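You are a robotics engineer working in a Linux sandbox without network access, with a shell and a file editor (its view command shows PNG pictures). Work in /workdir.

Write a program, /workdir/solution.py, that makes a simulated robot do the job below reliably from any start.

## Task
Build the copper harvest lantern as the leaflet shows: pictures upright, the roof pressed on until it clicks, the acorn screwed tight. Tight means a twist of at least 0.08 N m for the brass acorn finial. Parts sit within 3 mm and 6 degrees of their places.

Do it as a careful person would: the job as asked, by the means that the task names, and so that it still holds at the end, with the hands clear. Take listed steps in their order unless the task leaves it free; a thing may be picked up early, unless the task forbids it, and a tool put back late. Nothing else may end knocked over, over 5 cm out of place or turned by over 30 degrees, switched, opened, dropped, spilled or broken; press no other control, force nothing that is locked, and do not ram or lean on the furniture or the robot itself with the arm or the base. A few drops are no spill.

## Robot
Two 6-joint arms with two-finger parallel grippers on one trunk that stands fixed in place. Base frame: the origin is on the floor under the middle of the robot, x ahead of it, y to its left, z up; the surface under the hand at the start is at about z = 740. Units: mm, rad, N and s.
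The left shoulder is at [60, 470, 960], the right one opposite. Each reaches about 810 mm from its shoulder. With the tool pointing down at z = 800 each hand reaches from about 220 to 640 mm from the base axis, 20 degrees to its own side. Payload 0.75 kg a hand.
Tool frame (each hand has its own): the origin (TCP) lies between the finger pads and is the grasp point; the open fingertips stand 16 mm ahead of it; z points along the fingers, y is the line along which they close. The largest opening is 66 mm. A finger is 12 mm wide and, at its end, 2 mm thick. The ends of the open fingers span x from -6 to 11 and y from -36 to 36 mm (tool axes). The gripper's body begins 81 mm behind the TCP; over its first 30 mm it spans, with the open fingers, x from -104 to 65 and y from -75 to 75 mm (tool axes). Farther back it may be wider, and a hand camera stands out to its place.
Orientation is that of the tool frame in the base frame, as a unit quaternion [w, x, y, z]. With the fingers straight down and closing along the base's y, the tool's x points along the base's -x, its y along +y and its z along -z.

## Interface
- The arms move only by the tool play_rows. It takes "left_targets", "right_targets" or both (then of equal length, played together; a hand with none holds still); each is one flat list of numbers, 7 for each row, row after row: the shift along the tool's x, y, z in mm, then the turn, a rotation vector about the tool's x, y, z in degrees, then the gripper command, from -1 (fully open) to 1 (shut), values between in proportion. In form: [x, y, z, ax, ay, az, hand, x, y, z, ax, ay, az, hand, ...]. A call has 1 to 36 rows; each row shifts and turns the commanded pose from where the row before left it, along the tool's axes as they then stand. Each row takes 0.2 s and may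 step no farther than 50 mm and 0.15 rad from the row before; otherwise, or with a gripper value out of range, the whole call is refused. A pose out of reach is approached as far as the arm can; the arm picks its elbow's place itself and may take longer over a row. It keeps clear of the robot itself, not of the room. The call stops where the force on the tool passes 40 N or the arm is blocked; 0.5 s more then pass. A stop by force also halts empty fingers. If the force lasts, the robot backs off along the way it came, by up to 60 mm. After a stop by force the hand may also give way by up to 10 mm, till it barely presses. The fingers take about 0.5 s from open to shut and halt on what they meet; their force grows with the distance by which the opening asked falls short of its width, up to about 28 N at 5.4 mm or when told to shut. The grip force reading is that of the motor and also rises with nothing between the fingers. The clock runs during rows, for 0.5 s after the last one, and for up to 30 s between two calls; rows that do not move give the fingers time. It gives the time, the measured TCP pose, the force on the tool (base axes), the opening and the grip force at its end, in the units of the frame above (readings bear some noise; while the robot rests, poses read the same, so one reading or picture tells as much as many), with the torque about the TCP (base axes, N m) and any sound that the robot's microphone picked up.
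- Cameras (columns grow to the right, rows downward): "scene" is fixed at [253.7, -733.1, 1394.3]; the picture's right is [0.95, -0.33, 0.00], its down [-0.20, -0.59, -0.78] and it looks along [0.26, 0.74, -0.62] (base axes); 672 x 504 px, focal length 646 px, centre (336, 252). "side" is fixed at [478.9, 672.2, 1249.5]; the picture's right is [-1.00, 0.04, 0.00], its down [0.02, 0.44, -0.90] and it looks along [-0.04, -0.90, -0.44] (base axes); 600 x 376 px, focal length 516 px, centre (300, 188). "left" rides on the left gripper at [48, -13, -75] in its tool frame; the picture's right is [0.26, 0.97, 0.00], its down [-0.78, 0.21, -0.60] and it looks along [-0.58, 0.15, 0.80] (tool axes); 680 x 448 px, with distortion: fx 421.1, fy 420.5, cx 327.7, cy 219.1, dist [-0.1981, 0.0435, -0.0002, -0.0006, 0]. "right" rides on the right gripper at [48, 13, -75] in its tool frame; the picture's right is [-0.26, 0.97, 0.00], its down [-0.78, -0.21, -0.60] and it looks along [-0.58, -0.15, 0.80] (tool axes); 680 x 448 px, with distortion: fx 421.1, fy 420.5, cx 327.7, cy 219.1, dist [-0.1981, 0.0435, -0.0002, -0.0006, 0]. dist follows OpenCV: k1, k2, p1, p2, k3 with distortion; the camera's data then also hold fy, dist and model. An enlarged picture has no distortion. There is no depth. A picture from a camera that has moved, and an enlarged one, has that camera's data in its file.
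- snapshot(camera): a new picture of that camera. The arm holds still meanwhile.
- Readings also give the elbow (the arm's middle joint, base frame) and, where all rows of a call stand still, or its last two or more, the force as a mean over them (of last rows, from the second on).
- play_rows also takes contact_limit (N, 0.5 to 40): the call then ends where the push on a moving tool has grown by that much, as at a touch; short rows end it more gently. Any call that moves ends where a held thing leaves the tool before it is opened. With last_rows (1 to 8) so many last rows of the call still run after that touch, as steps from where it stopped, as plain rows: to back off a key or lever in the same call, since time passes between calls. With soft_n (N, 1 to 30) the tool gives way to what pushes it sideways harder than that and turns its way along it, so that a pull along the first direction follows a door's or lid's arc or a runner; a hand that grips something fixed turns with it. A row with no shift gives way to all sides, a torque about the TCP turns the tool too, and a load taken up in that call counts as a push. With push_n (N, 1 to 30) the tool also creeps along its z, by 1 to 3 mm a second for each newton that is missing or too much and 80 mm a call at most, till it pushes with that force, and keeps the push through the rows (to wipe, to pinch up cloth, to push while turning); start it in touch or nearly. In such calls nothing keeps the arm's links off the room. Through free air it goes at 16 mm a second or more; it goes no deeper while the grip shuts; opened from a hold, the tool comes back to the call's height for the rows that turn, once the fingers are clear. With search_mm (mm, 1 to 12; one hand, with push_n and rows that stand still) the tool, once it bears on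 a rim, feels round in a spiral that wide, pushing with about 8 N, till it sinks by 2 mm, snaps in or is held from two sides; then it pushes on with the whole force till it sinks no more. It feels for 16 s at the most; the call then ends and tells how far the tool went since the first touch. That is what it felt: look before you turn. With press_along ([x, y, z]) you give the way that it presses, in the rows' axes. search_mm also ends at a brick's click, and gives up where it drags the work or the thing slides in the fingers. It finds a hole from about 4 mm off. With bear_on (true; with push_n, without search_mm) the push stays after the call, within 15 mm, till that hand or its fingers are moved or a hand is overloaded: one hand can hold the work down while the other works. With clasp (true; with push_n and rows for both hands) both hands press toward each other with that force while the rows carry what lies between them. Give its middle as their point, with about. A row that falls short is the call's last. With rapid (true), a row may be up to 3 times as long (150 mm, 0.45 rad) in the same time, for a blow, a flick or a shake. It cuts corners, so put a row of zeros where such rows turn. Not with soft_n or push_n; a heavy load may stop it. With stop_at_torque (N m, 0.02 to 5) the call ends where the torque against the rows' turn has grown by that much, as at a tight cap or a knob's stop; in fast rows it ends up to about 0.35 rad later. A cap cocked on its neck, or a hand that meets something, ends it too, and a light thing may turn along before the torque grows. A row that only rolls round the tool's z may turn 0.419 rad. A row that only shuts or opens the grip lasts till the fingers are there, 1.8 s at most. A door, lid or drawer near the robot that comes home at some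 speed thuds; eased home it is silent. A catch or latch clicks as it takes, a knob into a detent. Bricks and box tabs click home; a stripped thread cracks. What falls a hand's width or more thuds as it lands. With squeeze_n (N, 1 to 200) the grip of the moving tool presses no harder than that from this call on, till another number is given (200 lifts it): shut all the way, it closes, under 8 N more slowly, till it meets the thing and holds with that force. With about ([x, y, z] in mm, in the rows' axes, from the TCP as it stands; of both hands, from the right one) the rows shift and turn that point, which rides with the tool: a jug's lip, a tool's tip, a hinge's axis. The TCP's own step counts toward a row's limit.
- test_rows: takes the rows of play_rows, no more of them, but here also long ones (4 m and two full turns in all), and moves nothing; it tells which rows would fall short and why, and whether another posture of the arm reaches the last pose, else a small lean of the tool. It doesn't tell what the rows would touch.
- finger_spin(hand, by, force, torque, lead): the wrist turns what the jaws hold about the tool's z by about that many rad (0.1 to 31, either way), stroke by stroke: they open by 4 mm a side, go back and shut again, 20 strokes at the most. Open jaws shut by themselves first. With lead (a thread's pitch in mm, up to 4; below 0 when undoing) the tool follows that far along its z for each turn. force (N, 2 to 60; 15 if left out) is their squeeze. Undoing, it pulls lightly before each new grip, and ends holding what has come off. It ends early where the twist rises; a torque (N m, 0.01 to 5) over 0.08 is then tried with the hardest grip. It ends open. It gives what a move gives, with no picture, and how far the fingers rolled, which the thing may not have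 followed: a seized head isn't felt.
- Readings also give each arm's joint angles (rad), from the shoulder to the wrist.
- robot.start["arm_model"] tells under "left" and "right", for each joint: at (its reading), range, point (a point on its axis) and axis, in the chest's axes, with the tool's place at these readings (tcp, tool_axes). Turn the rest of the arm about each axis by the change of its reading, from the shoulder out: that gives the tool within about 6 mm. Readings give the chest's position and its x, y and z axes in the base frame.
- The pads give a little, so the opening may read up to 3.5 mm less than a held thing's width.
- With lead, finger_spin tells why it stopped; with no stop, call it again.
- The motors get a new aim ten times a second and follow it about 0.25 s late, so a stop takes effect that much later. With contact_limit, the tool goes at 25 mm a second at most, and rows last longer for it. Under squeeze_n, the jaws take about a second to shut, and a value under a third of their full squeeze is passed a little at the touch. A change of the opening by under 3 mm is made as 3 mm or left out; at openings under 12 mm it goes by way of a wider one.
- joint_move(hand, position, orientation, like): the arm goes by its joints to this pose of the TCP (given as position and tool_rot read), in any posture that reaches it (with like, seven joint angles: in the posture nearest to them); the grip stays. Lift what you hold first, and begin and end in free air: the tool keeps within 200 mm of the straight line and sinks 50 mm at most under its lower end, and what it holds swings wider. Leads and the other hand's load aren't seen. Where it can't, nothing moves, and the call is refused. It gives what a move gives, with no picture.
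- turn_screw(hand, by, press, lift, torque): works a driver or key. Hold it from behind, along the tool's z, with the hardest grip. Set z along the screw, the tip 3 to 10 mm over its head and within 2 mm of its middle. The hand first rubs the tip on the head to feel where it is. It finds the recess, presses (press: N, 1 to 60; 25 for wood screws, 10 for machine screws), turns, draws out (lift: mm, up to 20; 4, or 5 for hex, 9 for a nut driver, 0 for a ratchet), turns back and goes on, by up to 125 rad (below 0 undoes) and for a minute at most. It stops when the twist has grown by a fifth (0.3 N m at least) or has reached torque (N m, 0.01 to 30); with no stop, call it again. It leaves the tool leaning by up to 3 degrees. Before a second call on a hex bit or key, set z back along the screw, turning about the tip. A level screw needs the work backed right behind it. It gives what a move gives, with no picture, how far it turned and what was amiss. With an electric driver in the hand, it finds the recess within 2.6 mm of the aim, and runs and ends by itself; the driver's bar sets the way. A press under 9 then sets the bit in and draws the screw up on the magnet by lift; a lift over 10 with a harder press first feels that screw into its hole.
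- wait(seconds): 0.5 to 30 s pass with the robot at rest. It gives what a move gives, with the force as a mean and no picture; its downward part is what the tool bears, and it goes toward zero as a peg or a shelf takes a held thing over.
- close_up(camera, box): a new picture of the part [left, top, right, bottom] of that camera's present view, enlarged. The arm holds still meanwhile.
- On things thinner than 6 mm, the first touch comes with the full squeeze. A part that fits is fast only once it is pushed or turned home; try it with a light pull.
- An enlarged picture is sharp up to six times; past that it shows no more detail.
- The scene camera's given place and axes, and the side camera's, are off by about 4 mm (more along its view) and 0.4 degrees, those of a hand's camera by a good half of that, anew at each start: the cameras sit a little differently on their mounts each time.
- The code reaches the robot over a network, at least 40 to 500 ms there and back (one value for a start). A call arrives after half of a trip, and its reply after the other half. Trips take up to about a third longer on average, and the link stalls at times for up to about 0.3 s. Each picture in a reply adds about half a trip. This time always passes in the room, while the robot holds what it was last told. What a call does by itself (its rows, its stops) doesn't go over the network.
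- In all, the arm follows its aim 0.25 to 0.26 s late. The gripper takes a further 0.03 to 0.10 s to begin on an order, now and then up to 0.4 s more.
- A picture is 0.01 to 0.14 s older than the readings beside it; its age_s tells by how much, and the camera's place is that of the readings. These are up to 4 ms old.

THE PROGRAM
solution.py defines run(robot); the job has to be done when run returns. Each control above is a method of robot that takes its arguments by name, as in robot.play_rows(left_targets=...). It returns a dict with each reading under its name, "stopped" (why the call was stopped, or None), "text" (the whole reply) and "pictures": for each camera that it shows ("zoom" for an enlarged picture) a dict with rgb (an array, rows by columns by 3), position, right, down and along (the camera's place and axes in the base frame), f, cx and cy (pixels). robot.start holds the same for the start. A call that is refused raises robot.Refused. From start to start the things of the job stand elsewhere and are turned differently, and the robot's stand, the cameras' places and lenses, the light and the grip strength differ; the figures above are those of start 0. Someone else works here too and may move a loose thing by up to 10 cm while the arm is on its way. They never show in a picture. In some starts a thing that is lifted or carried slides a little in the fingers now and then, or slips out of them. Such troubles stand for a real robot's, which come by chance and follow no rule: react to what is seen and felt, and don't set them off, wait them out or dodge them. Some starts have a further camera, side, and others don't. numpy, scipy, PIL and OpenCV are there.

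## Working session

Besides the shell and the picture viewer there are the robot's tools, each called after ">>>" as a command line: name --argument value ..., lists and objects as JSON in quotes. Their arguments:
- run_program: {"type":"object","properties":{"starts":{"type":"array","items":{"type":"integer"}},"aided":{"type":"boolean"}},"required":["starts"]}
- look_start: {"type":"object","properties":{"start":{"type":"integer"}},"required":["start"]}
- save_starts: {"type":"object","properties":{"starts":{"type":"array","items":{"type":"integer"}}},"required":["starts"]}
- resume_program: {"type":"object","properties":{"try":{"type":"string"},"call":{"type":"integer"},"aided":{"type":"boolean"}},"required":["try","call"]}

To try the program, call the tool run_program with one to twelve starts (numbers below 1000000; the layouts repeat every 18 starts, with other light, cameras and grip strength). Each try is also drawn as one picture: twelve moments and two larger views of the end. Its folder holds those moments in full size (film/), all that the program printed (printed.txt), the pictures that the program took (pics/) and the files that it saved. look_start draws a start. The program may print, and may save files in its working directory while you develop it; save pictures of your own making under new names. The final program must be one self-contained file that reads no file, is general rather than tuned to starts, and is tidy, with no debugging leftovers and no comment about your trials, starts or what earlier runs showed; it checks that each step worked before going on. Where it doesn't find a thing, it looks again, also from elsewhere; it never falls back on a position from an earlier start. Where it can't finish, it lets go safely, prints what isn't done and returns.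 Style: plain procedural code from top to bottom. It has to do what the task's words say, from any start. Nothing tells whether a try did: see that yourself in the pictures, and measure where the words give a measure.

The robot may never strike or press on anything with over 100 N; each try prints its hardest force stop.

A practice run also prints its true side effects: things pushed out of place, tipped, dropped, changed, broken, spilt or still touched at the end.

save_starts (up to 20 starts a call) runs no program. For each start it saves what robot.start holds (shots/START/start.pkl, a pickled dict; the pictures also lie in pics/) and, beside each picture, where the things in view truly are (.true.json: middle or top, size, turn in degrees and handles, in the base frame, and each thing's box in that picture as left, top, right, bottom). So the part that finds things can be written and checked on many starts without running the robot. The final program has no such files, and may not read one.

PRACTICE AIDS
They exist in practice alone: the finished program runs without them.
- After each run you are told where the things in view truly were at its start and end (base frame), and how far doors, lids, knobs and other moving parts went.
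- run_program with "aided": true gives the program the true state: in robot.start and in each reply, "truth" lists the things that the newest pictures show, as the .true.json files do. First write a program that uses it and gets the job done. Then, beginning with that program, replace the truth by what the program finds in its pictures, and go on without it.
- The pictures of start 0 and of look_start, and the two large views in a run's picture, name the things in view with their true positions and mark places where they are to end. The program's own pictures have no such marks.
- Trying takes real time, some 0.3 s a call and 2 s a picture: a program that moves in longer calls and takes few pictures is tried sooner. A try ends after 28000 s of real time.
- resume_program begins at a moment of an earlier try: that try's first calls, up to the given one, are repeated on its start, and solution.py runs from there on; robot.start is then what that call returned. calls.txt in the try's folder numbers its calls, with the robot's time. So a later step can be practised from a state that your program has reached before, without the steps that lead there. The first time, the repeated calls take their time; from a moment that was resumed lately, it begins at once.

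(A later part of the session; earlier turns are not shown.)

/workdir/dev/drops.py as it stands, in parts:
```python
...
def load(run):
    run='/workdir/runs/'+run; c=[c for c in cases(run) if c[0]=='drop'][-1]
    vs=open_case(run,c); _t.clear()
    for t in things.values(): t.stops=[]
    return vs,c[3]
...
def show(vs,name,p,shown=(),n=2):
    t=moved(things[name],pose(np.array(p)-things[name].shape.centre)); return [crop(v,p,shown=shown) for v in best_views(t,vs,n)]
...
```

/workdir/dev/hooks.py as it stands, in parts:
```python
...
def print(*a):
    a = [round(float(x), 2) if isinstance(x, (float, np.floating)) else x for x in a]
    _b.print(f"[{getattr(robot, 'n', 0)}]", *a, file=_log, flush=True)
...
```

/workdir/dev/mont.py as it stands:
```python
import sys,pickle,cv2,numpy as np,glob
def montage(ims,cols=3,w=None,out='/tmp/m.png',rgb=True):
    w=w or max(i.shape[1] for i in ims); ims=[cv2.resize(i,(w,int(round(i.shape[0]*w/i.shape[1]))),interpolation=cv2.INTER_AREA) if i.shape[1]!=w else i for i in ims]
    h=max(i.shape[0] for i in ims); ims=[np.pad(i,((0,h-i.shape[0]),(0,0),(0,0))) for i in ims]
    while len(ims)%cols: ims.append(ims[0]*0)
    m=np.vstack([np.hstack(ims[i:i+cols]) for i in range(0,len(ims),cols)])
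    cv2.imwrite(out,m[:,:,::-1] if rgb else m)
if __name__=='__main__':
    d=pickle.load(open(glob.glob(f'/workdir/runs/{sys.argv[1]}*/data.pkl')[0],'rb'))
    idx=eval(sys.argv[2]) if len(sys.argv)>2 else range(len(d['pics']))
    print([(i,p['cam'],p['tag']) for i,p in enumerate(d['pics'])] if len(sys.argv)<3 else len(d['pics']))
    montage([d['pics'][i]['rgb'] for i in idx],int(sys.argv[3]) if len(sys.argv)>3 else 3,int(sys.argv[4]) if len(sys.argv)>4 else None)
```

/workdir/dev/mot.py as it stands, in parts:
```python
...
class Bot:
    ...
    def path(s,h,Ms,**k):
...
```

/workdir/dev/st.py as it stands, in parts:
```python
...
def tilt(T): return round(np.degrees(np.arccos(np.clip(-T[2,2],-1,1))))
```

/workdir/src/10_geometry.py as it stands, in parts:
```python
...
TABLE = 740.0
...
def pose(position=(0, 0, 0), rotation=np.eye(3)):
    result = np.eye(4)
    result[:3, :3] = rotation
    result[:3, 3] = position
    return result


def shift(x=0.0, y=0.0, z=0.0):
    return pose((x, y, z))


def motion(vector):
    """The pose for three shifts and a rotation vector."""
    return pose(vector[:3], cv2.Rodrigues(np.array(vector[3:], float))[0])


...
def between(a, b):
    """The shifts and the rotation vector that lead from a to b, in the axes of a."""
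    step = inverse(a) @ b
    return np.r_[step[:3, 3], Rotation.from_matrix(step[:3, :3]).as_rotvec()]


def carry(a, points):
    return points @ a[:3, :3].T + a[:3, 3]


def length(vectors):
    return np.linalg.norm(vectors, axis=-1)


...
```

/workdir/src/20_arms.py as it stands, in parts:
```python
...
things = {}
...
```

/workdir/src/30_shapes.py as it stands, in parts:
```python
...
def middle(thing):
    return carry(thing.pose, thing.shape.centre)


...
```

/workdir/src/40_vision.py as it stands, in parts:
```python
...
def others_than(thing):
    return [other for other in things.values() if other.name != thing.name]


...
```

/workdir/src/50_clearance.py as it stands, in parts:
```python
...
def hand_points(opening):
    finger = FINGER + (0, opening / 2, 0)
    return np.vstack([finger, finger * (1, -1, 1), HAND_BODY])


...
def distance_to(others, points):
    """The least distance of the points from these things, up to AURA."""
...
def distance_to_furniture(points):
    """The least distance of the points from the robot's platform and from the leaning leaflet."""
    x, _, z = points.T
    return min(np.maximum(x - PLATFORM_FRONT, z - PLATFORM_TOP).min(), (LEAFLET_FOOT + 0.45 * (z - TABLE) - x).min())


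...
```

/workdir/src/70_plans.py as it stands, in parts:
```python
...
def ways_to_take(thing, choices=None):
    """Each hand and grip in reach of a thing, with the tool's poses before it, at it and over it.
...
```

```bash
cd /workdir; cat src/40_vision.py
```

```text
# ---------------------------------------------------------------- pictures

VIEW_PLAY = ([0.4] * 3, [0.001] * 3)
ON_TABLE = ([8, 8, 0.3], [0.002, 0.002, 0.15])
GOOD, FAIR = 0.62, 0.5
TABLE_POINTS = np.array(list(product(range(230, 680, 8), range(-450, 550, 8), [TABLE])))


def camera_pose(view, error=None):
    camera = view.camera
    error = camera.error.value if error is None else error
    if camera.name not in arms:
        return view.given @ motion(error)
    return tool_pose(camera, view.q, error) @ motion(error[12:]) @ camera.mount


def pixels(view, points):
    seen = (points - view.pose[:3, 3]) @ view.pose[:3, :3]
    return seen[..., :2] / np.maximum(seen[..., 2:], 1) * view.focal + view.centre


def in_picture(view, spots, border=4):
    return ((spots > border) & (spots < view.size - 1 - border)).all(-1)


def sample(image, spots):
    spots = np.atleast_3d(spots.astype(np.float32).T).T
    return cv2.remap(image, spots[..., 0], spots[..., 1], cv2.INTER_LINEAR, borderMode=cv2.BORDER_REPLICATE)


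def table_colour(view):
    """The colour of the table: what is bright and cool among the pixels where the table must be."""
    spots = pixels(view, TABLE_POINTS)
    seen = np.log(sample(view.rgb, spots[in_picture(view, spots)])[0])
    seen = seen[seen.mean(1) > np.percentile(seen.mean(1), 92) - 0.45]
    warmth = seen[:, 0] - seen[:, 2]
    return np.median(seen[warmth <= np.percentile(warmth, 60)], axis=0)


def tint(view):
    """Each pixel's brightness, red over green and green over blue, as logarithms against the table."""
    return cv2.transform(np.log(view.rgb) - view.camera.table, np.array([[1 / 3] * 3, [1, -1, 0], [0, 1, -1]]))


def make_view(name, picture):
    """A picture without distortion with its camera, where it shows the robot, and where its colours cool off."""
    camera = cameras[name]
    rgb = np.asarray(picture["rgb"], np.float32)
    view = Record(camera=camera, given=picture_pose(picture), play=unknown(*VIEW_PLAY), size=np.array(rgb.shape[1::-1]),
                  focal=np.array([picture["f"], picture.get("fy", picture["f"])]),
                  centre=np.array([picture["cx"], picture["cy"]]) - 0.5)
    if "dist" in picture:
        lens = np.array([[view.focal[0], 0, view.centre[0]], [0, view.focal[1], view.centre[1]], [0, 0, 1]])
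        rgb = cv2.undistort(rgb, lens, np.array(picture["dist"], float))
    if name in arms:
        view.q = read_joints(camera, inverse(camera.offset) @ view.given @ inverse(camera.mount))
    view.pose = camera_pose(view)
    view.rgb = cv2.GaussianBlur(rgb, (0, 0), 0.8) + 12
    if camera.table is None:
        camera.table, camera.wide = table_colour(view), view
    colours = tint(view)
    warmth = colours[..., 1] + colours[..., 2]
    view.robot = ((colours[..., 0] < -0.7) & (warmth < 0.3)).astype(np.float32)
    blur = max(1.2, 1.8 * view.focal[0] / length(view.pose[:3, 3] - (420, 0, TABLE)))
    cooling = -blur * np.dstack(np.gradient(cv2.GaussianBlur(warmth * (1 - view.robot), (0, 0), blur))[::-1])
    view.cooling = (cooling / (length(cooling)[..., None] + 0.05)).astype(np.float32)
    return view


def snapshot(name):
    return make_view(name, robot.snapshot(camera=name)["pictures"][name])


def present_view(name):
    """A camera's whole field of view as it is placed now, without a picture."""
    wide = cameras[name].wide
    view = Record(camera=wide.camera, given=wide.given, q=arms[name].q if name in arms else None,
                  focal=wide.focal, centre=wide.centre, size=wide.size)
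    view.pose = camera_pose(view)
    return view


def close_up(name, points, margin=25):
    """An enlarged picture that shows these points with a margin in mm."""
    view = present_view(name)
    spots = pixels(view, points)
    reach = margin * view.focal[0] / length(points.mean(0) - view.pose[:3, 3])
    box = np.r_[np.clip(spots.min(0) - reach, 0, view.size - 60), np.clip(spots.max(0) + reach, 60, view.size)]
    box[2:] = np.maximum(box[2:], box[:2] + 60)
    return make_view(name, robot.close_up(camera=name, box=box.round().astype(int).tolist())["pictures"]["zoom"])


# ---------------------------------------------------------------- fitting shapes to edges

def hidden(solids, eye, points, beyond=-0.4):
    """Which lines of sight from the eye to the points, and so far beyond, pass through a solid."""
    rays, ends = unit(points - eye), length(points - eye) + beyond
    result = np.zeros(len(points), bool)
    for one in solids:
        centre = one.centre - eye
        near = np.nonzero(~result & (centre @ centre - (rays @ centre) ** 2 < one.radius ** 2))[0]
        if len(near):
            rate = rays[near] @ one.planes[:, :3].T + 1e-12
            meet = -(one.planes[:, :3] @ eye + one.planes[:, 3] + 0.05) / rate
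            result[near] = (np.where(rate < 0, meet, 0).max(1)
                            < np.minimum(np.where(rate > 0, meet, np.inf).min(1), ends[near]))
    return result


def hidden_by(others, eye, points, beyond=-0.4):
    result = np.zeros(len(points), bool)
    rays = unit(points - eye)
    for other in others:
        centre = middle(other) - eye
        near = np.nonzero(~result & (centre @ centre - (rays @ centre) ** 2 < other.shape.radius ** 2))[0]
        if len(near):
            back = inverse(other.pose)
            result[near] = hidden(other.shape.bulk, carry(back, eye), carry(back, points[near]), beyond)
    return result


def others_than(thing):
    return [other for other in things.values() if other.name != thing.name]


def outline(view, thing):
    """The thing's edge points that the view should show, with their normals in the picture."""
    edges, solids = thing.shape.edges, thing.shape.bulk
    eye = carry(inverse(thing.pose), view.pose[:3, 3])
    rays = unit(eye - edges.points)
    first, second = (rays * edges.first).sum(1), (rays * edges.second).sum(1)
    rim = (first > 0) != (second > 0)
    points = carry(thing.pose, edges.points)
    index = np.nonzero((rim | ((first > 0.1) & (second > 0.1) & edges.sharp))
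                       & in_picture(view, pixels(view, points)))[0]
    index = index[::1 + len(index) // 900]
    outward = edges.first + edges.second
    index = index[~hidden(solids, eye, edges.points[index] + 0.1 * outward[index])]
    index = index[~hidden_by(others_than(thing), view.pose[:3, 3], points[index])]
    rays, outward = rays[index], outward[index]
    across = np.cross(edges.along[index], rays)
    weight = edges.weight[index] * length(across)
    across = unit(np.where(edges.sharp[index, None], across * np.sign((across * outward).sum(1))[:, None],
                           outward - (outward * rays).sum(1)[:, None] * rays))
    outer = rim[index] & ~hidden(solids, eye, edges.points[index] + 1.5 * across, 2000)
    return Record(view=view, thing=thing, points=edges.points[index], outer=outer, weight=weight,
                  normals=unit((across @ thing.pose[:3, :3].T @ view.pose[:3, :3])[:, :2]),
                  scale=view.focal[0] / length(eye - thing.shape.centre))


def match(view, thing, reach):
    """Seeks each edge point along its normal, up to reach mm away; None if too little shows.

    From afar only the outer edges count, where the thing's warm colour gives way to a cooler one.
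    """
    found = outline(view, thing)
    if len(found.points) < 8:
        return None
    spots, normals = pixels(view, carry(thing.pose, found.points)), found.normals
    found.weight = found.weight * (sample(view.robot, spots - normals * max(2, found.scale))[0] < 0.5)
    span = int(np.ceil(max(2, reach * found.scale)))
    steps = np.arange(-span - 2, span + 3)
    lines = spots[:, None] + steps[:, None] * normals[:, None]
    sideways = normals[:, None, ::-1] * [-1.5, 1.5]
    colours = (sample(view.rgb, lines - sideways) + sample(view.rgb, lines) + sample(view.rgb, lines + sideways)) / 3
    rise = length(colours[:, 2:] - colours[:, :-2]) / 2 / colours.mean((1, 2))[:, None]
    if reach > 2.5:
        warmth = np.log(colours[..., 0] / colours[..., 2])
        cooling = (warmth[:, :-2] - warmth[:, 2:]) / 2
        rise = np.where(cooling > 0.012, np.minimum(rise, 6 * cooling), 0) * found.outer[:, None]
    peaks = (rise[:, 1:-1] >= rise[:, :-2]) & (rise[:, 1:-1] > rise[:, 2:])
    merit = peaks * np.sqrt(rise[:, 1:-1]) * np.exp(-(steps[2:-2] / span) ** 2)
    best = merit.argmax(1)
    before, top, after = (rise[np.arange(len(best)), best + k] for k in range(3))
    fraction = np.clip((before - after) / np.minimum(2 * (before + after) - 4 * top, -1e-9), -0.5, 0.5)
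    found.offsets = steps[2:-2][best] + fraction
    found.spots = spots + found.offsets[:, None] * normals
    found.strength = (merit.max(1) > 0) * np.clip((top - 0.02) / 0.05, 0, 1)
    found.reach = reach
    return found


def loosen(thing, sigma=ON_TABLE, pivot=None):
    """Lets the next fit move the thing, by about sigma along and about the axes of the pivot."""
    thing.play = unknown(*sigma)
    thing.pivot = pose(middle(thing)) if pivot is None else pivot
    thing.prior = inverse(thing.pivot) @ thing.pose
    return thing


def adjust(matches, loose, calibrating=False):
    """One step of least squares on the loose things, the views and, if asked, the calibration."""
    views = list({id(m.view): m.view for m in matches}.values())
    unknowns = [item.play for item in loose + views] + [c.error for c in cameras.values() if calibrating]
    ends = np.cumsum([len(u.sigma) for u in unknowns])
    columns = {id(u): np.arange(end - len(u.sigma), end) for u, end in zip(unknowns, ends)}
    firmness = np.concatenate([1 / u.sigma ** 2 for u in unknowns])
    chains = {}
    for view in views:
        firmness[columns[id(view.play)]] /= 1 + np.sum((view.play.value / view.play.sigma) ** 2) / 30
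        chains[id(view)] = chain = np.zeros((6, ends[-1]))
        chain[:, columns[id(view.play)]] = np.eye(6)
        if calibrating:
            error, here = view.camera.error, camera_pose(view)
            chain[:, columns[id(error)]] = slopes(lambda e: between(here, camera_pose(view, e)), error.value)
    normal, pull = np.diag(firmness), firmness * np.concatenate([u.value for u in unknowns])
    for m in matches:
        view, thing = m.view, m.thing
        seen = carry(inverse(view.pose) @ thing.pose, m.points)
        miss = ((seen[:, :2] / seen[:, 2:] * view.focal + view.centre - m.spots) * m.normals).sum(1)
        gain = m.normals * view.focal / seen[:, 2:]
        gain = np.c_[gain, -(gain * seen[:, :2]).sum(1) / seen[:, 2]]
        rows, chain = -np.c_[gain, np.cross(seen, gain)], chains[id(view)]
        if any(thing is other for other in loose):
            to_pivot = inverse(thing.pivot) @ view.pose
            gain = gain @ to_pivot[:3, :3].T
            rows = np.c_[rows, gain, np.cross(carry(to_pivot, seen), gain)]
            chain = np.r_[chain, np.eye(ends[-1])[columns[id(thing.play)]]]
        noise = max(0.5, 0.25 * m.scale)
        tolerance = max(1.5 * noise, 0.4 * m.reach * m.scale)
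        weight = m.weight * m.strength / (1 + (miss / tolerance) ** 2) ** 2 / (8 * noise ** 2)
        normal += chain.T @ (rows.T @ (rows * weight[:, None])) @ chain
        pull += chain.T @ (rows.T @ (weight * miss))
    step = np.linalg.solve(normal, pull)
    for u in unknowns:
        u.value = u.value - step[columns[id(u)]]
    for thing in loose:
        thing.pose = thing.pivot @ motion(thing.play.value) @ thing.prior
    for view in views:
        view.pose = camera_pose(view) @ motion(view.play.value)


def match_all(views, shown, reach):
    matches = (match(view, thing, reach) for view in views for thing in shown)
    return [m for m in matches if m is not None]


def fit(views, loose, fixed=(), reaches=(6, 4, 2.5, 1.5, 1.2)):
    """Moves the loose things onto the edges in the views; the fixed ones only steady the views."""
    for reach in reaches:
        matches = match_all(views, [*loose, *fixed], reach)
        for _ in range(2 if matches else 0):
            adjust(matches, loose)


def agreement(views, shown):
    """The share of the things' outer edges in sight that the pictures bear out."""
    hits, total = 0.0, 6.0
    for m in match_all(views, shown, 2.6):
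        weight = m.weight * m.outer
        hits += (weight * np.minimum(2 * m.strength, 1))[np.abs(m.offsets) < max(1.0, 0.8 * m.scale)].sum()
        total += weight.sum()
    return hits / total


def evidence(views, thing):
    """How many of the thing's edge points, inner ones too, lie on edges in the views, and how many show."""
    hits, total = 0.0, 6.0
    for m in match_all(views, [thing], 1.2):
        hits += (m.weight * np.minimum(2 * m.strength, 1))[np.abs(m.offsets) < max(0.8, 0.5 * m.scale)].sum()
        total += m.weight.sum()
    return hits, total


def support(views, thing):
    hits, total = evidence(views, thing)
    return hits / total


def showing(views, thing):
    """How well the views show a thing: by its outer edges against the table, or by all its edges."""
    return max(agreement(views, [thing]), support(views, thing))


# ---------------------------------------------------------------- finding things

CELL = 4.0
AREA_X, AREA_Y = np.arange(188, 760, CELL), np.arange(-580, 620, CELL)


def plane_map(view, image, z):
    """The image laid onto the level plane at this height, a pixel for each cell of the area."""
    cells = np.array([[0, CELL, AREA_X[0]], [CELL, 0, AREA_Y[0]], [0, 0, z]]) - np.outer(view.pose[:3, 3], [0, 0, 1])
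    lens = np.array([[view.focal[0], 0, view.centre[0]], [0, view.focal[1], view.centre[1]], [0, 0, 1]])
    warp = lens @ view.pose[:3, :3].T @ cells
    laid = cv2.warpPerspective(image, warp, (len(AREA_Y), len(AREA_X)), flags=cv2.INTER_LINEAR | cv2.WARP_INVERSE_MAP)
    ahead = warp[2, 0] * np.arange(len(AREA_Y)) + warp[2, 1] * np.arange(len(AREA_X))[:, None] + warp[2, 2] > 30
    return laid * ahead[..., None]


def likeness(view, thing):
    """For each pixel, how far it speaks for the thing (-1 to 1), and whether it could show it."""
    def near(colour, spread):
        return np.exp(-0.5 * (((colours - np.float32(colour)) / np.float32(spread)) ** 2).sum(-1))

    colours = tint(view)
    own = near(thing.shape.colour, (0.4, 0.12, 0.17))
    share = own / (own + 3 * near((-0.15, 0, 0), (0.35, 0.05, 0.06)) + 0.06)
    free = 1 - view.robot
    for other in others_than(thing):
        for one in other.shape.bulk:
            corners = pixels(view, carry(other.pose, one.corners))
            if in_picture(view, corners, -300).all():
                cv2.fillConvexPoly(free, cv2.convexHull(corners.round().astype(np.int32)), 0)
    return np.dstack([(2 * share - 1) * free, free]).astype(np.float32)


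def likely_places(thing, views, count=7):
    """The poses on the table at which most of the thing's body would show its colour."""
    shape, images, levels, guesses = thing.shape, [likeness(view, thing) for view in views], {}, []
    body = np.r_[some_body_points(shape, 60), shape.skin[::max(1, len(shape.skin) // 40)]]
    for rest in shape.rests:
        round_one = shape.turns == 0 and rest[2, 2] > 0.9
        for yaw in np.radians([0] if round_one else np.arange(0, 360 / max(shape.turns, 1), 10)):
            score = 0
            for x, y, z in carry(spin(z=yaw) @ rest, body):
                z = 6 * round(z / 6)
                if z not in levels:
                    both = sum(plane_map(view, image, TABLE + z) for view, image in zip(views, images))
                    levels[z] = np.pad(both[..., 0] / (both[..., 1] + 0.2 + 0.15 * len(views)), 30, constant_values=-1)
                i, j = 30 + round(x / CELL), 30 + round(y / CELL)
                score = score + levels[z][i:i + len(AREA_X), j:j + len(AREA_Y)]
            peaks = (score == ndimage.maximum_filter(score, 7)) & (score > -0.2 * len(body)) & (score != 0)
            for i, j in np.argwhere(peaks):
                guesses.append((score[i, j], on_table(AREA_X[i], AREA_Y[j], yaw) @ rest))
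    places = []
    for _, place in sorted(guesses, key=lambda guess: -guess[0])[:400]:
        if not any(alike(shape, place, other, 14, 0.45) for other in places):
            places.append(place)
    return places[:count]


def gap_between(shape, a, b):
    """By how many mm and rad two poses of a shape differ, leaving its symmetry aside."""
    distance = length(carry(a, shape.centre) - carry(b, shape.centre))
    if shape.turns == 0:
        return distance, np.arccos(np.clip(a[:3, 2] @ b[:3, 2], -1, 1))
    return distance, min(length(between(a @ spin(z=yaw), b)[3:]) for yaw in (0, np.pi)[:shape.turns])


def alike(shape, a, b, distance, angle):
    gap = gap_between(shape, a, b)
    return gap[0] < distance and gap[1] < angle


def in_sight(view, points, others):
    """Which points the view shows, with neither the robot nor these things in the way."""
    spots = pixels(view, points)
    return in_picture(view, spots) & (sample(view.robot, spots)[0] < 0.5) & ~hidden_by(others, view.pose[:3, 3], points)


def best_views(thing, views, count=3):
    """The views that show the most of the thing, in the most detail."""
    def merit(view):
        share = in_sight(view, points, others_than(thing)).mean()
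        return share ** 2 * view.focal[0] / length(middle(thing) - view.pose[:3, 3])

    points = carry(thing.pose, thing.shape.skin[::1 + len(thing.shape.skin) // 40])
    return sorted(views, key=merit, reverse=True)[:count]


def outer_edges(view, thing, most=150):
    """An even sample of the thing's outer edge points in the room, and their normals in the view."""
    found = outline(view, thing)
    odds = found.weight * found.outer
    keep = np.random.default_rng(0).random(len(odds)) < odds * most / max(most, odds.sum())
    return carry(thing.pose, found.points[keep]), found.normals[keep]


def nudge(thing, views, step):
    """Shifts and turns a thing on the table to where its warm colour ends along its outline."""
    centre, shifts = middle(thing), step * np.array(list(product(range(-4, 5), range(-4, 5), [0])))
    upright_round = thing.shape.turns == 0 and thing.pose[2, 2] > 0.9
    yaws = np.zeros(1) if upright_round else np.arange(-4, 5) * min(0.13, step / thing.shape.radius * 1.5)
    scores = np.zeros((len(yaws), len(shifts))) - 0.001 * length(shifts) - 0.01 * np.abs(yaws)[:, None]
    for view in views:
        points, normals = outer_edges(view, thing)
        for k, yaw in enumerate(yaws if len(points) > 4 else []):
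            shifted = carry(spin(z=yaw), points - centre) + centre + shifts[:, None]
            scores[k] += (sample(view.cooling, pixels(view, shifted)) * normals).sum((1, 2))
    k, i = np.unravel_index(scores.argmax(), scores.shape)
    thing.pose = pose(centre + shifts[i]) @ spin(z=yaws[k]) @ pose(-centre) @ thing.pose


def copy_of(view, slack=1):
    """A view that a trial fit may shift, by so many times its usual play, without harm to the original."""
    return Record(**{**vars(view), "play": Record(value=view.play.value, sigma=slack * view.play.sigma)})


def try_places(thing, places, views, sigma=ON_TABLE, pivot=None, reaches=(4, 3, 2, 1.5)):
    """Fits the thing from each of these poses; gives the best agreement and its pose."""
    results = [(0.0, thing.pose)]
    apart = [other for other in others_than(thing) if not other.astray and pivot is None]
    for place in places:
        trial = moved(thing, place)
        copies = [copy_of(view, 2) for view in best_views(trial, views)]
        for step in (3.5, 1.5) if pivot is None else ():
            nudge(trial, copies, step)
        fit(copies, [loosen(trial, sigma, pivot)], reaches=reaches)
        if distance_to(apart, np.maximum(carry(trial.pose, trial.shape.skin), (-np.inf, -np.inf, TABLE + 8))) > -5:
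            results.append((agreement(copies, [trial]), trial.pose))
    return max(results, key=lambda result: result[0])


def find(name, kind, views, least=FAIR):
    """Seeks a thing all over the table and notes it if it is there."""
    thing = new_thing(name, kind, np.eye(4))
    quality, thing.pose = try_places(thing, likely_places(thing, views), views)
    if quality > least:
        things[name] = thing
    return quality > least
```

```bash
cd /workdir; cat dev/lodge3.py dev/drops.py dev/x_drop.py dev/sym.py dev/sum.sh dev/build.py; head -40 dev/lodge.py
```

```text
import sys; sys.path.insert(0,'/workdir/dev')
from lodge import *
import rp; rp.__dict__['TILT']=tilt
rp.robot=Record(Refused=Exception)
for run,T in list(TRUE.items())[int(sys.argv[1])::2]:
    vs=setup(run); rp.__dict__['print']=lambda *a:None
    for n in sorted(T,key=lambda n:-things[n].shape.radius): find_again(things[n],vs)
    pickle.dump({n:(t.kind,t.pose,t.where,t.astray) for n,t in things.items()},open(f'/tmp/found_{run}.pkl','wb'))
    for n,p in T.items():
        t=things[n]
        if t.astray: print(run[9:],n,'ASTRAY'); continue
        t0=time.time(); a=plan_relay(t); t1=time.time(); b=plan_shove(t)
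        print(run[9:],n,t.where,f'{length(middle(t)-p):.0f}',f'relay {t1-t0:.1f}s',a and f'{a.arm.name} {tilt(a.take)} {tilt(a.goal@a.grip.pose)} up={is_upright(a.goal)} room {a.room:.0f} cost {a.cost:.1f}',f'| shove {time.time()-t1:.1f}s',b and f'{b.arm.name} {tilt(b.take)} {b.shifts[0].round()} {b.cost:.1f}',flush=True)
import sys; sys.path.insert(0,'/workdir/dev')
from case import *
TRUE={ # run: {thing: middle}
'036_start0':dict(candle=(511,-257,877),ring=(449,-174,761)),
'036_start1':dict(candle=(331,2,861),ring=(642,-38,746)),
'036_start2':dict(ring=(252,-161,746),acorn=(292,-151,752)),
'036_start3':dict(ring=(389,61,746),acorn=(385,-244,752)),
'036_start4':dict(candle=(629,-227,768),ring=(473,289,746),acorn=(438,-44,758)),
'036_start5':dict(candle=(206,-66,760),ring=(419,200,746),acorn=(409,-132,776)),
'036_start6':dict(candle=(380,-34,760),ring=(357,-190,793),acorn=(278,169,752)),
'036_start7':dict(candle=(251,-447,20),ring=(380,-104,746),acorn=(358,248,752)),
'036_start8':dict(ring=(302,-7,825),acorn=(432,567,752)),
'036_start11':dict(ring=(418,-106,761),acorn=(373,-142,752)),
'036_start12':dict(ring=(250,357,746),acorn=(359,332,752)),
'036_start14':dict(candle=(394,-176,768),ring=(256,-76,759),acorn=(345,46,752))}
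def load(run):
    run='/workdir/runs/'+run; c=[c for c in cases(run) if c[0]=='drop'][-1]
    vs=open_case(run,c); _t.clear()
    for t in things.values(): t.stops=[]
    return vs,c[3]
from case import _t
def crop(v,p,half=70,shown=(),w=230):
    u=pixels(v,np.array(p,float)); r=half*v.focal[0]/length(np.array(p)-v.pose[:3,3]); k=w/2/r
    M=np.array([[k,0,w/2-k*u[0]],[0,k,w/2-k*u[1]]]); im=cv2.warpAffine((v.rgb-12).clip(0,255).astype(np.uint8),M,(w,w),flags=cv2.INTER_CUBIC)
    for t in shown:
        o=outline(v,t)
        for q in pixels(v,carry(t.pose,o.points))@M[:,:2].T+M[:,2]: cv2.circle(im,tuple(np.round(q*8).astype(int)),6,(0,255,0),-1,cv2.LINE_AA,3)
    return im
def show(vs,name,p,shown=(),n=2):
    t=moved(things[name],pose(np.array(p)-things[name].shape.centre)); return [crop(v,p,shown=shown) for v in best_views(t,vs,n)]
if __name__=='__main__':
    ims=[]
    for run,T in TRUE.items():
        vs,names=load(run)
        for n,p in T.items():
            if p[2]>{'ring':748,'acorn':759,'candle':761}[n] or (n=='candle' and p[0]<210):
                a=show(vs,n,p); cv2.putText(a[0],run[9:]+n,(3,14),0,.5,(255,255,0),1); ims+=a
    montage(ims,6)


def stage_drop(thing, r):
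    """dev: takes a thing and lets it fall over or beside another"""
    for _ in range(30):
        base = things[r.choice(["frame"] * 3 + ["holder"] * 2 + ["roof"] * (thing.kind != "candle"))]
        spread = (0.15 if thing.kind == "ring" and base.kind == "frame" and r.random() < 0.5 else 1.1) * base.shape.high[:2]
        spot = carry(base.pose, np.r_[r.uniform(-1, 1, 2) * spread, 0])
        height = {"frame": 142, "holder": 135, "roof": 85}[base.kind]
        rest = [x for x in thing.shape.rests if is_upright(x) == is_upright(thing.pose)][0]
        plan = plan_move(thing, [shift(z=height) @ on_table(*spot[:2], yaw) @ rest for yaw in ROUND], 1)
        if plan is not None:
            break
    else:
        return print("no drop", thing.name)
    pick_up(plan)
    arm = plan.arm
    travel(arm, joints_for(arm, holding(arm, plan.goal)))
    print("DROP", thing.name, "over", base.name, carry(inverse(base.pose), thing.pose[:3, 3]))
    arm.load = None
    set_jaws(arm, WIDEST)
    pause(2)
    thing.where, thing.astray, thing.lost_at = "table", True, middle(thing)
    thing.pose = thing.taken_at
    go_to_rest(arm)


def run(the_robot):
    meet_robot(the_robot)
    r = np.random.default_rng(int(os.getcwd().split("start")[-1]))
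    survey()
    attempt(bring_frame_near)
    names = ["ring", "acorn", "candle"]
    if r.random() < 0.5:
        attempt(STEPS[1][1])
        names.pop()
    for name in names:
        try:
            stage_drop(things[name], r)
        except Trouble as trouble:
            print("Trouble", trouble)
            recover()
    views = look_around()
    CASE("drop", views, *[n for n in names if things[n].astray])
"""symbolic run of the job: python3 dev/sym.py first last [v]  (seed<18: undisturbed)"""
import sys; sys.path.insert(0,'/workdir/dev')
import rp; from st import *
G=rp.__dict__; out=[]; S=Record(low=[],n=0)
def P(*a): out.append(' '.join(str(round(float(x),2) if isinstance(x,(float,np.floating)) else x) for x in a))
nop=lambda *a,**k:None
G.update(DEG=np.ones(6),CASE=nop,KEEP=nop,NOTE=nop,NOTES=lambda:'',SAVE=nop,TILT=tilt,print=P)
class Refused(Exception): pass
def audit(arm,q):
    tool=tool_pose(arm,q); pts=carry(tool,hand_points(arm.opening)); who=sys._getframe(2)
    names=[]
    while who and len(names)<4:
        if who.f_code.co_name not in('play','follow','slide','expect_free','f_play','settle'): names.append(who.f_code.co_name)
        who=who.f_back
    for t in things.values():
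        if t is arm.load or t is S.target or t.astray or (names[0] in('stroke','roll','set_jaws','screw_acorn_tight','ease_off') and t.kind=='acorn'): continue
        if 'drag' in names and (t is S.base or t in riders(S.base)): continue
        if 'press_roof' in names and t.kind=='roof': continue
        d=distance_to([t],pts)
        if d<1: S.low.append(f"{'<'.join(names[:3])}:{t.name}")
    if distance_to_furniture(pts)<0: S.low.append(f"{'<'.join(names[:3])}:furniture")
    if arm_gap(arm,q,arm.other.q)<-5: S.low.append(f"{'<'.join(names[:3])}:arm")
def f_play(arm,aims,**o):
    S.n+=1
    for aim in aims[::2]+[aims[-1]]:
        q=read_joints(arm,aim)
        if np.abs(q-arm.q).max()>1e-4: audit(arm,q)
        arm.q=q
    arm.aim=aims[-1]
    if arm.load is None: arm.opening=arm.asked
    else: arm.load.pose=tool_pose(arm)@arm.load.held
    if 'push_n' in o: sounds.append('snap')
    return {'stopped':None}
def f_shut(arm,thing,widths):
    k=0 if S.r.random()<.6 else S.r.integers(len(widths)); arm.asked=0; arm.opening=widths[k]; return k
def free_at(t,place,gap):
    pts=carry(place,t.shape.skin); rs=riders(t)
    return distance_to([o for o in standing() if o is not t and o not in rs],pts)>gap and pts[:,0].min()>190 and pts[:,0].max()<720 and -430<place[1,3]<520
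def displace(t,reach,gap,topple):
    for _ in range(200):
        a=S.r.uniform(0,6.3); d=reach*S.r.uniform(.3,1); c=middle(t)[:2]+d*np.array([np.cos(a),np.sin(a)])
        if topple and t.kind in('candle','acorn'): place=on_table(*c,S.r.uniform(0,6.3))@[r for r in t.shape.rests if not is_upright(r)][0]
        else: place=shift(d*np.cos(a),d*np.sin(a))@t.pose
        if free_at(t,place,gap): place_at(t,place); P('DISTURB',t.name,place[:3,3].round(),place[:3,2]); return True
def f_look(arm,thing):
    S.target=thing
    if sys._getframe(1).f_code.co_name=='take_hold' and thing.where=='table' and S.moves and S.r.random()<.15:
        S.moves-=1; old=thing.pose
        if displace(thing,100,20,False): thing.astray=True; raise Trouble('(moved)')
_pick=pick_up
def f_pick(plan):
    fresh=plan.thing.where!='hand'; _pick(plan); t=plan.thing
    if fresh and S.slips and t.kind in('candle','acorn','ring','roof') and S.r.random()<.3:
        S.slips-=1; t.pose=t.taken_at; displace(t,70 if t.kind in('candle','acorn') else 15,3,True); t.taken_at=t.pose; plan.arm.opening=0; raise Trouble('(slipped)')
def f_check():
    S.checks+=1
    if S.checks==S.shove: displace(things[S.whom],100,20,False)
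    if any(t.astray for t in things.values()): look_around()
    for t in things.values(): t.astray=False
_drag=drag
def f_drag(plan,base): S.base=base; _drag(plan,base)
def f_stroke(arm,acorn):
    roll(arm,STROKE_END-arm.side*arm.q[5]); acorn.twists+=[0]; return len(acorn.twists)>1
def f_view(name):
    p=G['START']['pictures'][name]; return Record(pose=picture_pose(p),focal=np.array([p['f']]*2),centre=np.array([p['cx'],p['cy']]),size=np.array(p['rgb'].shape[1::-1]))
def f_regain(arm): arm.adrift=False
G.update(present_view=f_view,play=f_play,shut_on=f_shut,look_at=f_look,pick_up=f_pick,check_table=f_check,drag=f_drag,stroke=f_stroke,regain_aim=f_regain,pause=nop,sag=lambda a,q:0*q,
  measure_load=nop,views_of=lambda *a:[],refit=nop,locate=nop,sits_at=lambda *a:True,snapshot=nop,find_again=nop,best_views=lambda *a:[],extra_twist=lambda *a:0)
_meet=meet_robot
def setup(st):
    G['START']=pickle.load(open(f'/workdir/shots/{st}/start.pkl','rb')); _meet(Record(start=G['START'],Refused=Refused)); k={'wide':0,'narrow':0}
    T,E=pickle.load(open(f'/workdir/dev/lay/lay{st}.pkl','rb'))
    for n,(k,p,w) in T.items(): things[n]=new_thing(n,k,p,w)
    for n,e in E.items(): cameras[n].error.value=e
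    things['holder'].home=things['holder'].pose
    for a in arms.values(): a.rest=choose_rest(a); a.q=a.rest.copy(); a.friction=0*a.friction; a.aim=links(a,a.q)[2]; a.adrift=False
G['FRICTION']=0*FRICTION
def one(seed):
    out.clear(); S.low=[]; S.n=0; S.target=S.base=None; S.r=np.random.default_rng(seed); S.moves=S.slips=int(seed>=18); t0=time.time(); S.checks=0; S.shove=S.r.integers(2,12) if seed>=180 else -1; S.whom='holder' if seed>=360 else 'frame'
    if seed>=180: S.moves=S.slips=0
    G['survey']=lambda:setup(seed%18); G['meet_robot']=nop
    G['robot']=Record(Refused=Refused)
    try: run(None)
    except Exception as e:
        import traceback; out.append('CRASH '+traceback.format_exc()[-600:])
    h=things['holder']; off=length((h.pose-h.home)[:2,3])
    bad=[l for l in out if l.startswith(('Trouble','CRASH')) and '(' not in l[:10]]
    print(seed,seed%18,'ok  ' if out[-1].endswith('built.') else 'FAIL',f'{time.time()-t0:.0f}s',things['frame'].pose[:2,3].round(),'aside',sum(l.startswith('aside') for l in out),f'holder off {off:.0f}' if off>20 else '',*dict.fromkeys(bad),*dict.fromkeys(S.low),flush=True)
    if 'v' in sys.argv: print('\n'.join(l[:170] for l in out if not l.startswith(' ')))
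if __name__=='__main__':
    for seed in (range(int(sys.argv[1]),int(sys.argv[2])+1) if sys.argv[1].isdigit() else eval(sys.argv[1])): one(seed)
#!/bin/bash
# dev/sum.sh RUN [starts]
r=$1; shift
for d in $(ls -d /workdir/runs/${r}_start* | sort -V); do s=${d##*start}; if [ -n "$1" ] && [[ ! " $* " =~ " $s " ]]; then continue; fi
echo "== $s: $(grep -c '\] aside' $d/log.txt) aside; $(grep -E 'cpu|built|Not done' $d/log.txt | cut -d']' -f2 | cut -c1-60 | tr '\n' ' ')"
grep -E "Trouble|Giving|CRASH|Error|find again|opening" $d/log.txt | grep -v "find again frame" | sed 's/; the commanded.*//; s/a move was stopped: //' | cut -c1-140 | uniq -f1 | head -14; done
import glob,sys,re
parts=[open(f).read() for f in sorted(glob.glob('/workdir/src/[0-9]*.py'))]
s=''.join(parts)
if 'final' not in sys.argv:
    extra=[open('/workdir/dev/'+a+'.py').read() for a in sys.argv[1:]]
    s='import os; os.environ["OMP_NUM_THREADS"]=os.environ["OPENBLAS_NUM_THREADS"]="1"\n'+s+''.join(extra)+open('/workdir/dev/hooks.py').read()
else:
    debug=re.compile(r'^\s*(print\("   |print\("(drag|aside|frame|press)",|print\(thing\.name|NOTE\(|KEEP\(|SAVE\(|CASE\()|# dev$')
    s='\n'.join(l for l in s.split('\n') if not debug.search(l)).rstrip()+'\n'
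open('/workdir/solution.py','w').write(s); print(len(s.splitlines()),'lines')
import sys; sys.path.insert(0,'/workdir/dev')
from drops import *
import drops
def palettes(run):
    f=f'/tmp/pal_{run}.pkl'
    if os.path.exists(f) and 'fresh' not in sys.argv: return pickle.load(open(f,'rb'))
    r='/workdir/runs/'+run; c=cases(r)[0]; tape=load_tape(r)
    ns=[n for n in range(1,33) if tape[n][0]=='snapshot']
    vs=open_case(r,(c[0],c[1],ns)); learn_colours(vs)
    P={n:t.palette for n,t in things.items()}; print('  survey own',{n:round(float(own_colour(best_views(t,vs),t)),2) for n,t in things.items() if n in('ring','candle','acorn')})
    pickle.dump(P,open(f,'wb')); return P
def setup(run):
    P=palettes(run); vs,names=load(run)
    for n,p in P.items(): things[n].palette=p
    for n in TRUE[run]: things[n].astray=True; things[n].pose=shift(z=-500)@things[n].pose
    return vs
if __name__=='__main__':
    ims=[]
    for run,T in TRUE.items():
        vs=setup(run)
        for n,p in T.items():
            t=things[n]; t0=time.time(); ps=likely_lodgings(t,vs)
            print(run[9:],n,f'{time.time()-t0:.1f}s',*[f"{length(carry(q,t.shape.centre)-p):.0f}/{own_colour(best_views(moved(t,q),vs,4),moved(t,q)):.2f}" for q in ps])
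            if p[2]>{'ring':748,'acorn':759,'candle':761}[n] or (n=='candle' and p[0]<210):
                a=show(vs,n,p,[moved(t,ps[0])]); cv2.putText(a[0],run[9:]+n,(3,14),0,.5,(255,255,0),1); ims+=a
    montage(ims,6)
```

```bash
cd /workdir; python3 dev/build.py keep; cat dev/rp.py | head -30; cat dev/st.py; cat dev/case.py | head -40; ls /tmp/found_036* 
```

```text
2513 lines
"""offline replay helpers"""
import os; os.environ["OMP_NUM_THREADS"]=os.environ["OPENBLAS_NUM_THREADS"]="1"
import glob,pickle,sys,time,json
for f in sorted(glob.glob('/workdir/src/[0-9]*.py')): exec(compile(open(f).read(),f,'exec'))
cv2.setNumThreads(1)
np.set_printoptions(precision=2,suppress=True,linewidth=200)
from mont import montage
from kin import truth
class End(Exception): pass
def run_dir(d): return d if '/' in d else sorted(glob.glob(f'/workdir/runs/{d}*'))[0]
def load_pic(f): return {**json.load(open(f[:-3]+'json')),'rgb':cv2.imread(f)[...,::-1].copy()}
def load_tape(d):
    d=run_dir(d); f=open(d+'/tape.pkl','rb'); out=[]
    while True:
        try: out.append(pickle.load(f))
        except Exception: break
    files=sorted(glob.glob(d+'/pics/*.png'),key=lambda f:int(os.path.basename(f).split('_')[0]))
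    for _,_,reply in out:
        for k,p in reply.get('pictures',{}).items():
            f=next((f for f in files if k in os.path.basename(f)),None)
            if f: files.remove(f)
            p['file']=f
    return out
def decode(reply):
    if 'pictures' in reply: reply={**reply,'pictures':{k:{**p,'rgb':cv2.imread(p['file'])[...,::-1].copy()} for k,p in reply['pictures'].items()}}
    return reply
def old_survey(st):
    d=f'/workdir/runs/01{2+(st>8)}_start{st}'
    meet_robot(Record(start=pickle.load(open(f'/workdir/shots/{st}/start.pkl','rb'))))
    fs=[f for f in sorted(glob.glob(d+'/pics/*.png')) if '/000_' not in f]
from rp import *
def state(run,n):
    for table, saved in zip((arms, cameras, things), pickle.load(open(run_dir(run)+f'/state_{n:03d}.pkl', 'rb'))):
        table.clear(); table.update(saved)
    for t in things.values(): t.shape = SHAPES[t.kind]
def tilt(T): return round(np.degrees(np.arccos(np.clip(-T[2,2],-1,1))))
"""python3 dev/case.py RUN [n...] re-measures saved cases with the present src"""
import sys; sys.path.insert(0,'/workdir/dev')
import rp; from st import *
G=rp.__dict__
G.update(DEG=np.array([1,1,1,57.3,57.3,57.3]),CASE=lambda *a:None,KEEP=lambda v:None,NOTE=lambda s:_n.append(s),NOTES=lambda:(' | '.join(_n),_n.clear())[0])
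_n=[]
def P(*a): print(*[round(float(x),2) if isinstance(x,(float,np.floating)) else x for x in a])
G['print']=P
def cases(run): return [eval(l) for l in open(run_dir(run)+'/cases.txt')]
_t={}
def open_case(run,c):
    if run not in _t: _t[run]=load_tape(run)
    state(run,c[1]); views=[]
    for n in c[2]:
        name,kw,reply=_t[run][n]; views.append(make_view(kw['camera'],list(decode(reply)['pictures'].values())[0]))
    return views
def redo(run,c,show=False):
    views=open_case(run,c); t=time.time(); print(c[1],end=' ')
    try:
        if c[0]=='load': measure_load(arms[c[3][0]],views,things.get(c[3][1]))
        else:
            th=things[c[3][1]]; b=th.pose; locate(views,th); P('look',th.name,between(b,th.pose)*G['DEG'],agreement(views,[th]),support(views,th),G['NOTES']())
    except Trouble as e: print('TROUBLE',e)
    return views
if __name__=='__main__':
    want=[int(a) for a in sys.argv[2:]]; ims=[]
    for c in cases(sys.argv[1]):
        if not want or c[1] in want:
            vs=redo(sys.argv[1],c)
            if want: ims+=[draw(v) for v in vs]
    if ims: montage(ims)
/tmp/found_036_start0.pkl
/tmp/found_036_start1.pkl
/tmp/found_036_start11.pkl
/tmp/found_036_start12.pkl
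/tmp/found_036_start14.pkl
/tmp/found_036_start2.pkl
/tmp/found_036_start3.pkl
/tmp/found_036_start4.pkl
/tmp/found_036_start5.pkl
/tmp/found_036_start6.pkl
/tmp/found_036_start7.pkl
/tmp/found_036_start8.pkl
```

```bash
cd /workdir; cat > dev/lodge4.py <<'EOF'
"""why no plan: python3 dev/lodge4.py start:thing ..."""
import sys; sys.path.insert(0,'/workdir/dev')
from lodge import *
import rp; rp.__dict__['TILT']=tilt
rp.robot=Record(Refused=Exception)
def put(run):
    vs,_=load(run)
    for n,(k,p,w,a) in pickle.load(open(f'/tmp/found_{run}.pkl','rb')).items():
        things[n].pose,things[n].where,things[n].astray=p,w,a
    return vs
def limits(tools,opening,others):
    best=(99,None)
    for i,(a,b) in enumerate(zip(tools,tools[1:])):
        step=between(a,b)
        for t in np.linspace(0,1,int(length(step[:3])/14)+2):
            pts=carry(a@motion(step*t),hand_points(opening))
            for o in others: best=min(best,(distance_to([o],pts),f'{o.name}@{i}'))
            best=min(best,(distance_to_furniture(pts),f'furn@{i}'),(pts[:,2].min()-TABLE+4,f'table@{i}'))
    return best
if __name__=='__main__':
  ims=[]
  for a in sys.argv[1:]:
    s,n=a.split(':'); run='036_start'+s; vs=put(run); t=things[n]
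    skin=carry(t.pose,t.shape.skin)
    print('==',a,t.where,middle(t).round(),t.pose[:3,2],{o.name:round(float(distance_to([o],skin))) for o in others_than(t) if distance_to([o],skin)<35})
    ways=list(ways_to_take(t)); R=[]
    for w in ways[::1+len(ways)//300]: R.append((*limits([w.near,w.take,shift(z=20)@w.take,w.above],w.grip.opening,others_than(t)),w.arm.name,tilt(w.take),round(w.cost,1)))
    print(len(ways),'ways',[(round(float(r[0]),1),*r[1:]) for r in sorted(R,key=lambda r:-r[0])[:4]])
    ims+=show(vs,n,middle(t),[t],2)
  montage(ims,6)
EOF
python3 dev/lodge4.py 2:acorn 4:candle 1:ring 5:candle 11:ring 14:ring
```

```text
== 2:acorn table [ 294. -153.  752.] [ 0.13 -0.98 -0.12] {'ring': 3}
337 ways [(2.0, 'frame@0', 'right', 10, np.float64(6.3)), (0.0, 'ring@0', 'right', 20, np.float64(8.5)), (-0.8, 'ring@0', 'right', 30, np.float64(3.0)), (-0.8, 'ring@0', 'right', 40, np.float64(0.9))]
== 4:candle askew [ 629. -230.  768.] [ 0.85  0.38 -0.37] {'holder': 0, 'first wide pane': 10}
13 ways [(-0.8, 'first wide pane@0', 'right', 20, np.float64(0.4)), (-0.8, 'first wide pane@0', 'right', 0, np.float64(3.2)), (-2.0, 'first wide pane@1', 'right', 10, np.float64(4.3)), (-2.0, 'first wide pane@0', 'right', 30, np.float64(0.6))]
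== 1:ring table [639. -38. 746.] [ 0. -0.  1.] {'holder': 16, 'first wide pane': 32}
11 ways [(-2.0, 'first narrow pane@0', 'right', 44, np.float64(6.5)), (-2.0, 'first narrow pane@0', 'right', 44, np.float64(6.7)), (-2.0, 'first narrow pane@0', 'right', 44, np.float64(6.4)), (-2.0, 'first narrow pane@0', 'right', 44, np.float64(6.8))]
== 5:candle table [201. -66. 760.] [ 0.26 -0.96  0.  ] {'frame': 6}
133 ways [(-33.1, 'furn@0', 'right', 30, np.float64(2.1)), (-33.1, 'furn@0', 'right', 30, np.float64(1.1)), (-33.5, 'furn@0', 'right', 30, np.float64(1.1)), (-33.5, 'furn@0', 'right', 30, np.float64(2.1))]
== 11:ring askew [ 414. -105.  761.] [-0.54  0.06  0.84] {'holder': 2, 'second narrow pane': 6, 'acorn': 14}
428 ways [(2.0, 'frame@0', 'right', 13, np.float64(0.1)), (0.0, 'second narrow pane@0', 'right', 11, np.float64(0.1)), (0.0, 'second narrow pane@2', 'right', 53, np.float64(5.4)), (0.0, 'first narrow pane@0', 'right', 7, np.float64(0.0))]
== 14:ring askew [250. -72. 760.] [-0.29 -0.37  0.88] {'frame': 2}
431 ways [(2.0, 'frame@0', 'right', 31, np.float64(5.7)), (0.0, 'frame@0', 'right', 26, np.float64(0.9)), (0.0, 'frame@0', 'right', 37, np.float64(6.1)), (0.0, 'frame@0', 'right', 39, np.float64(6.5))]
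```

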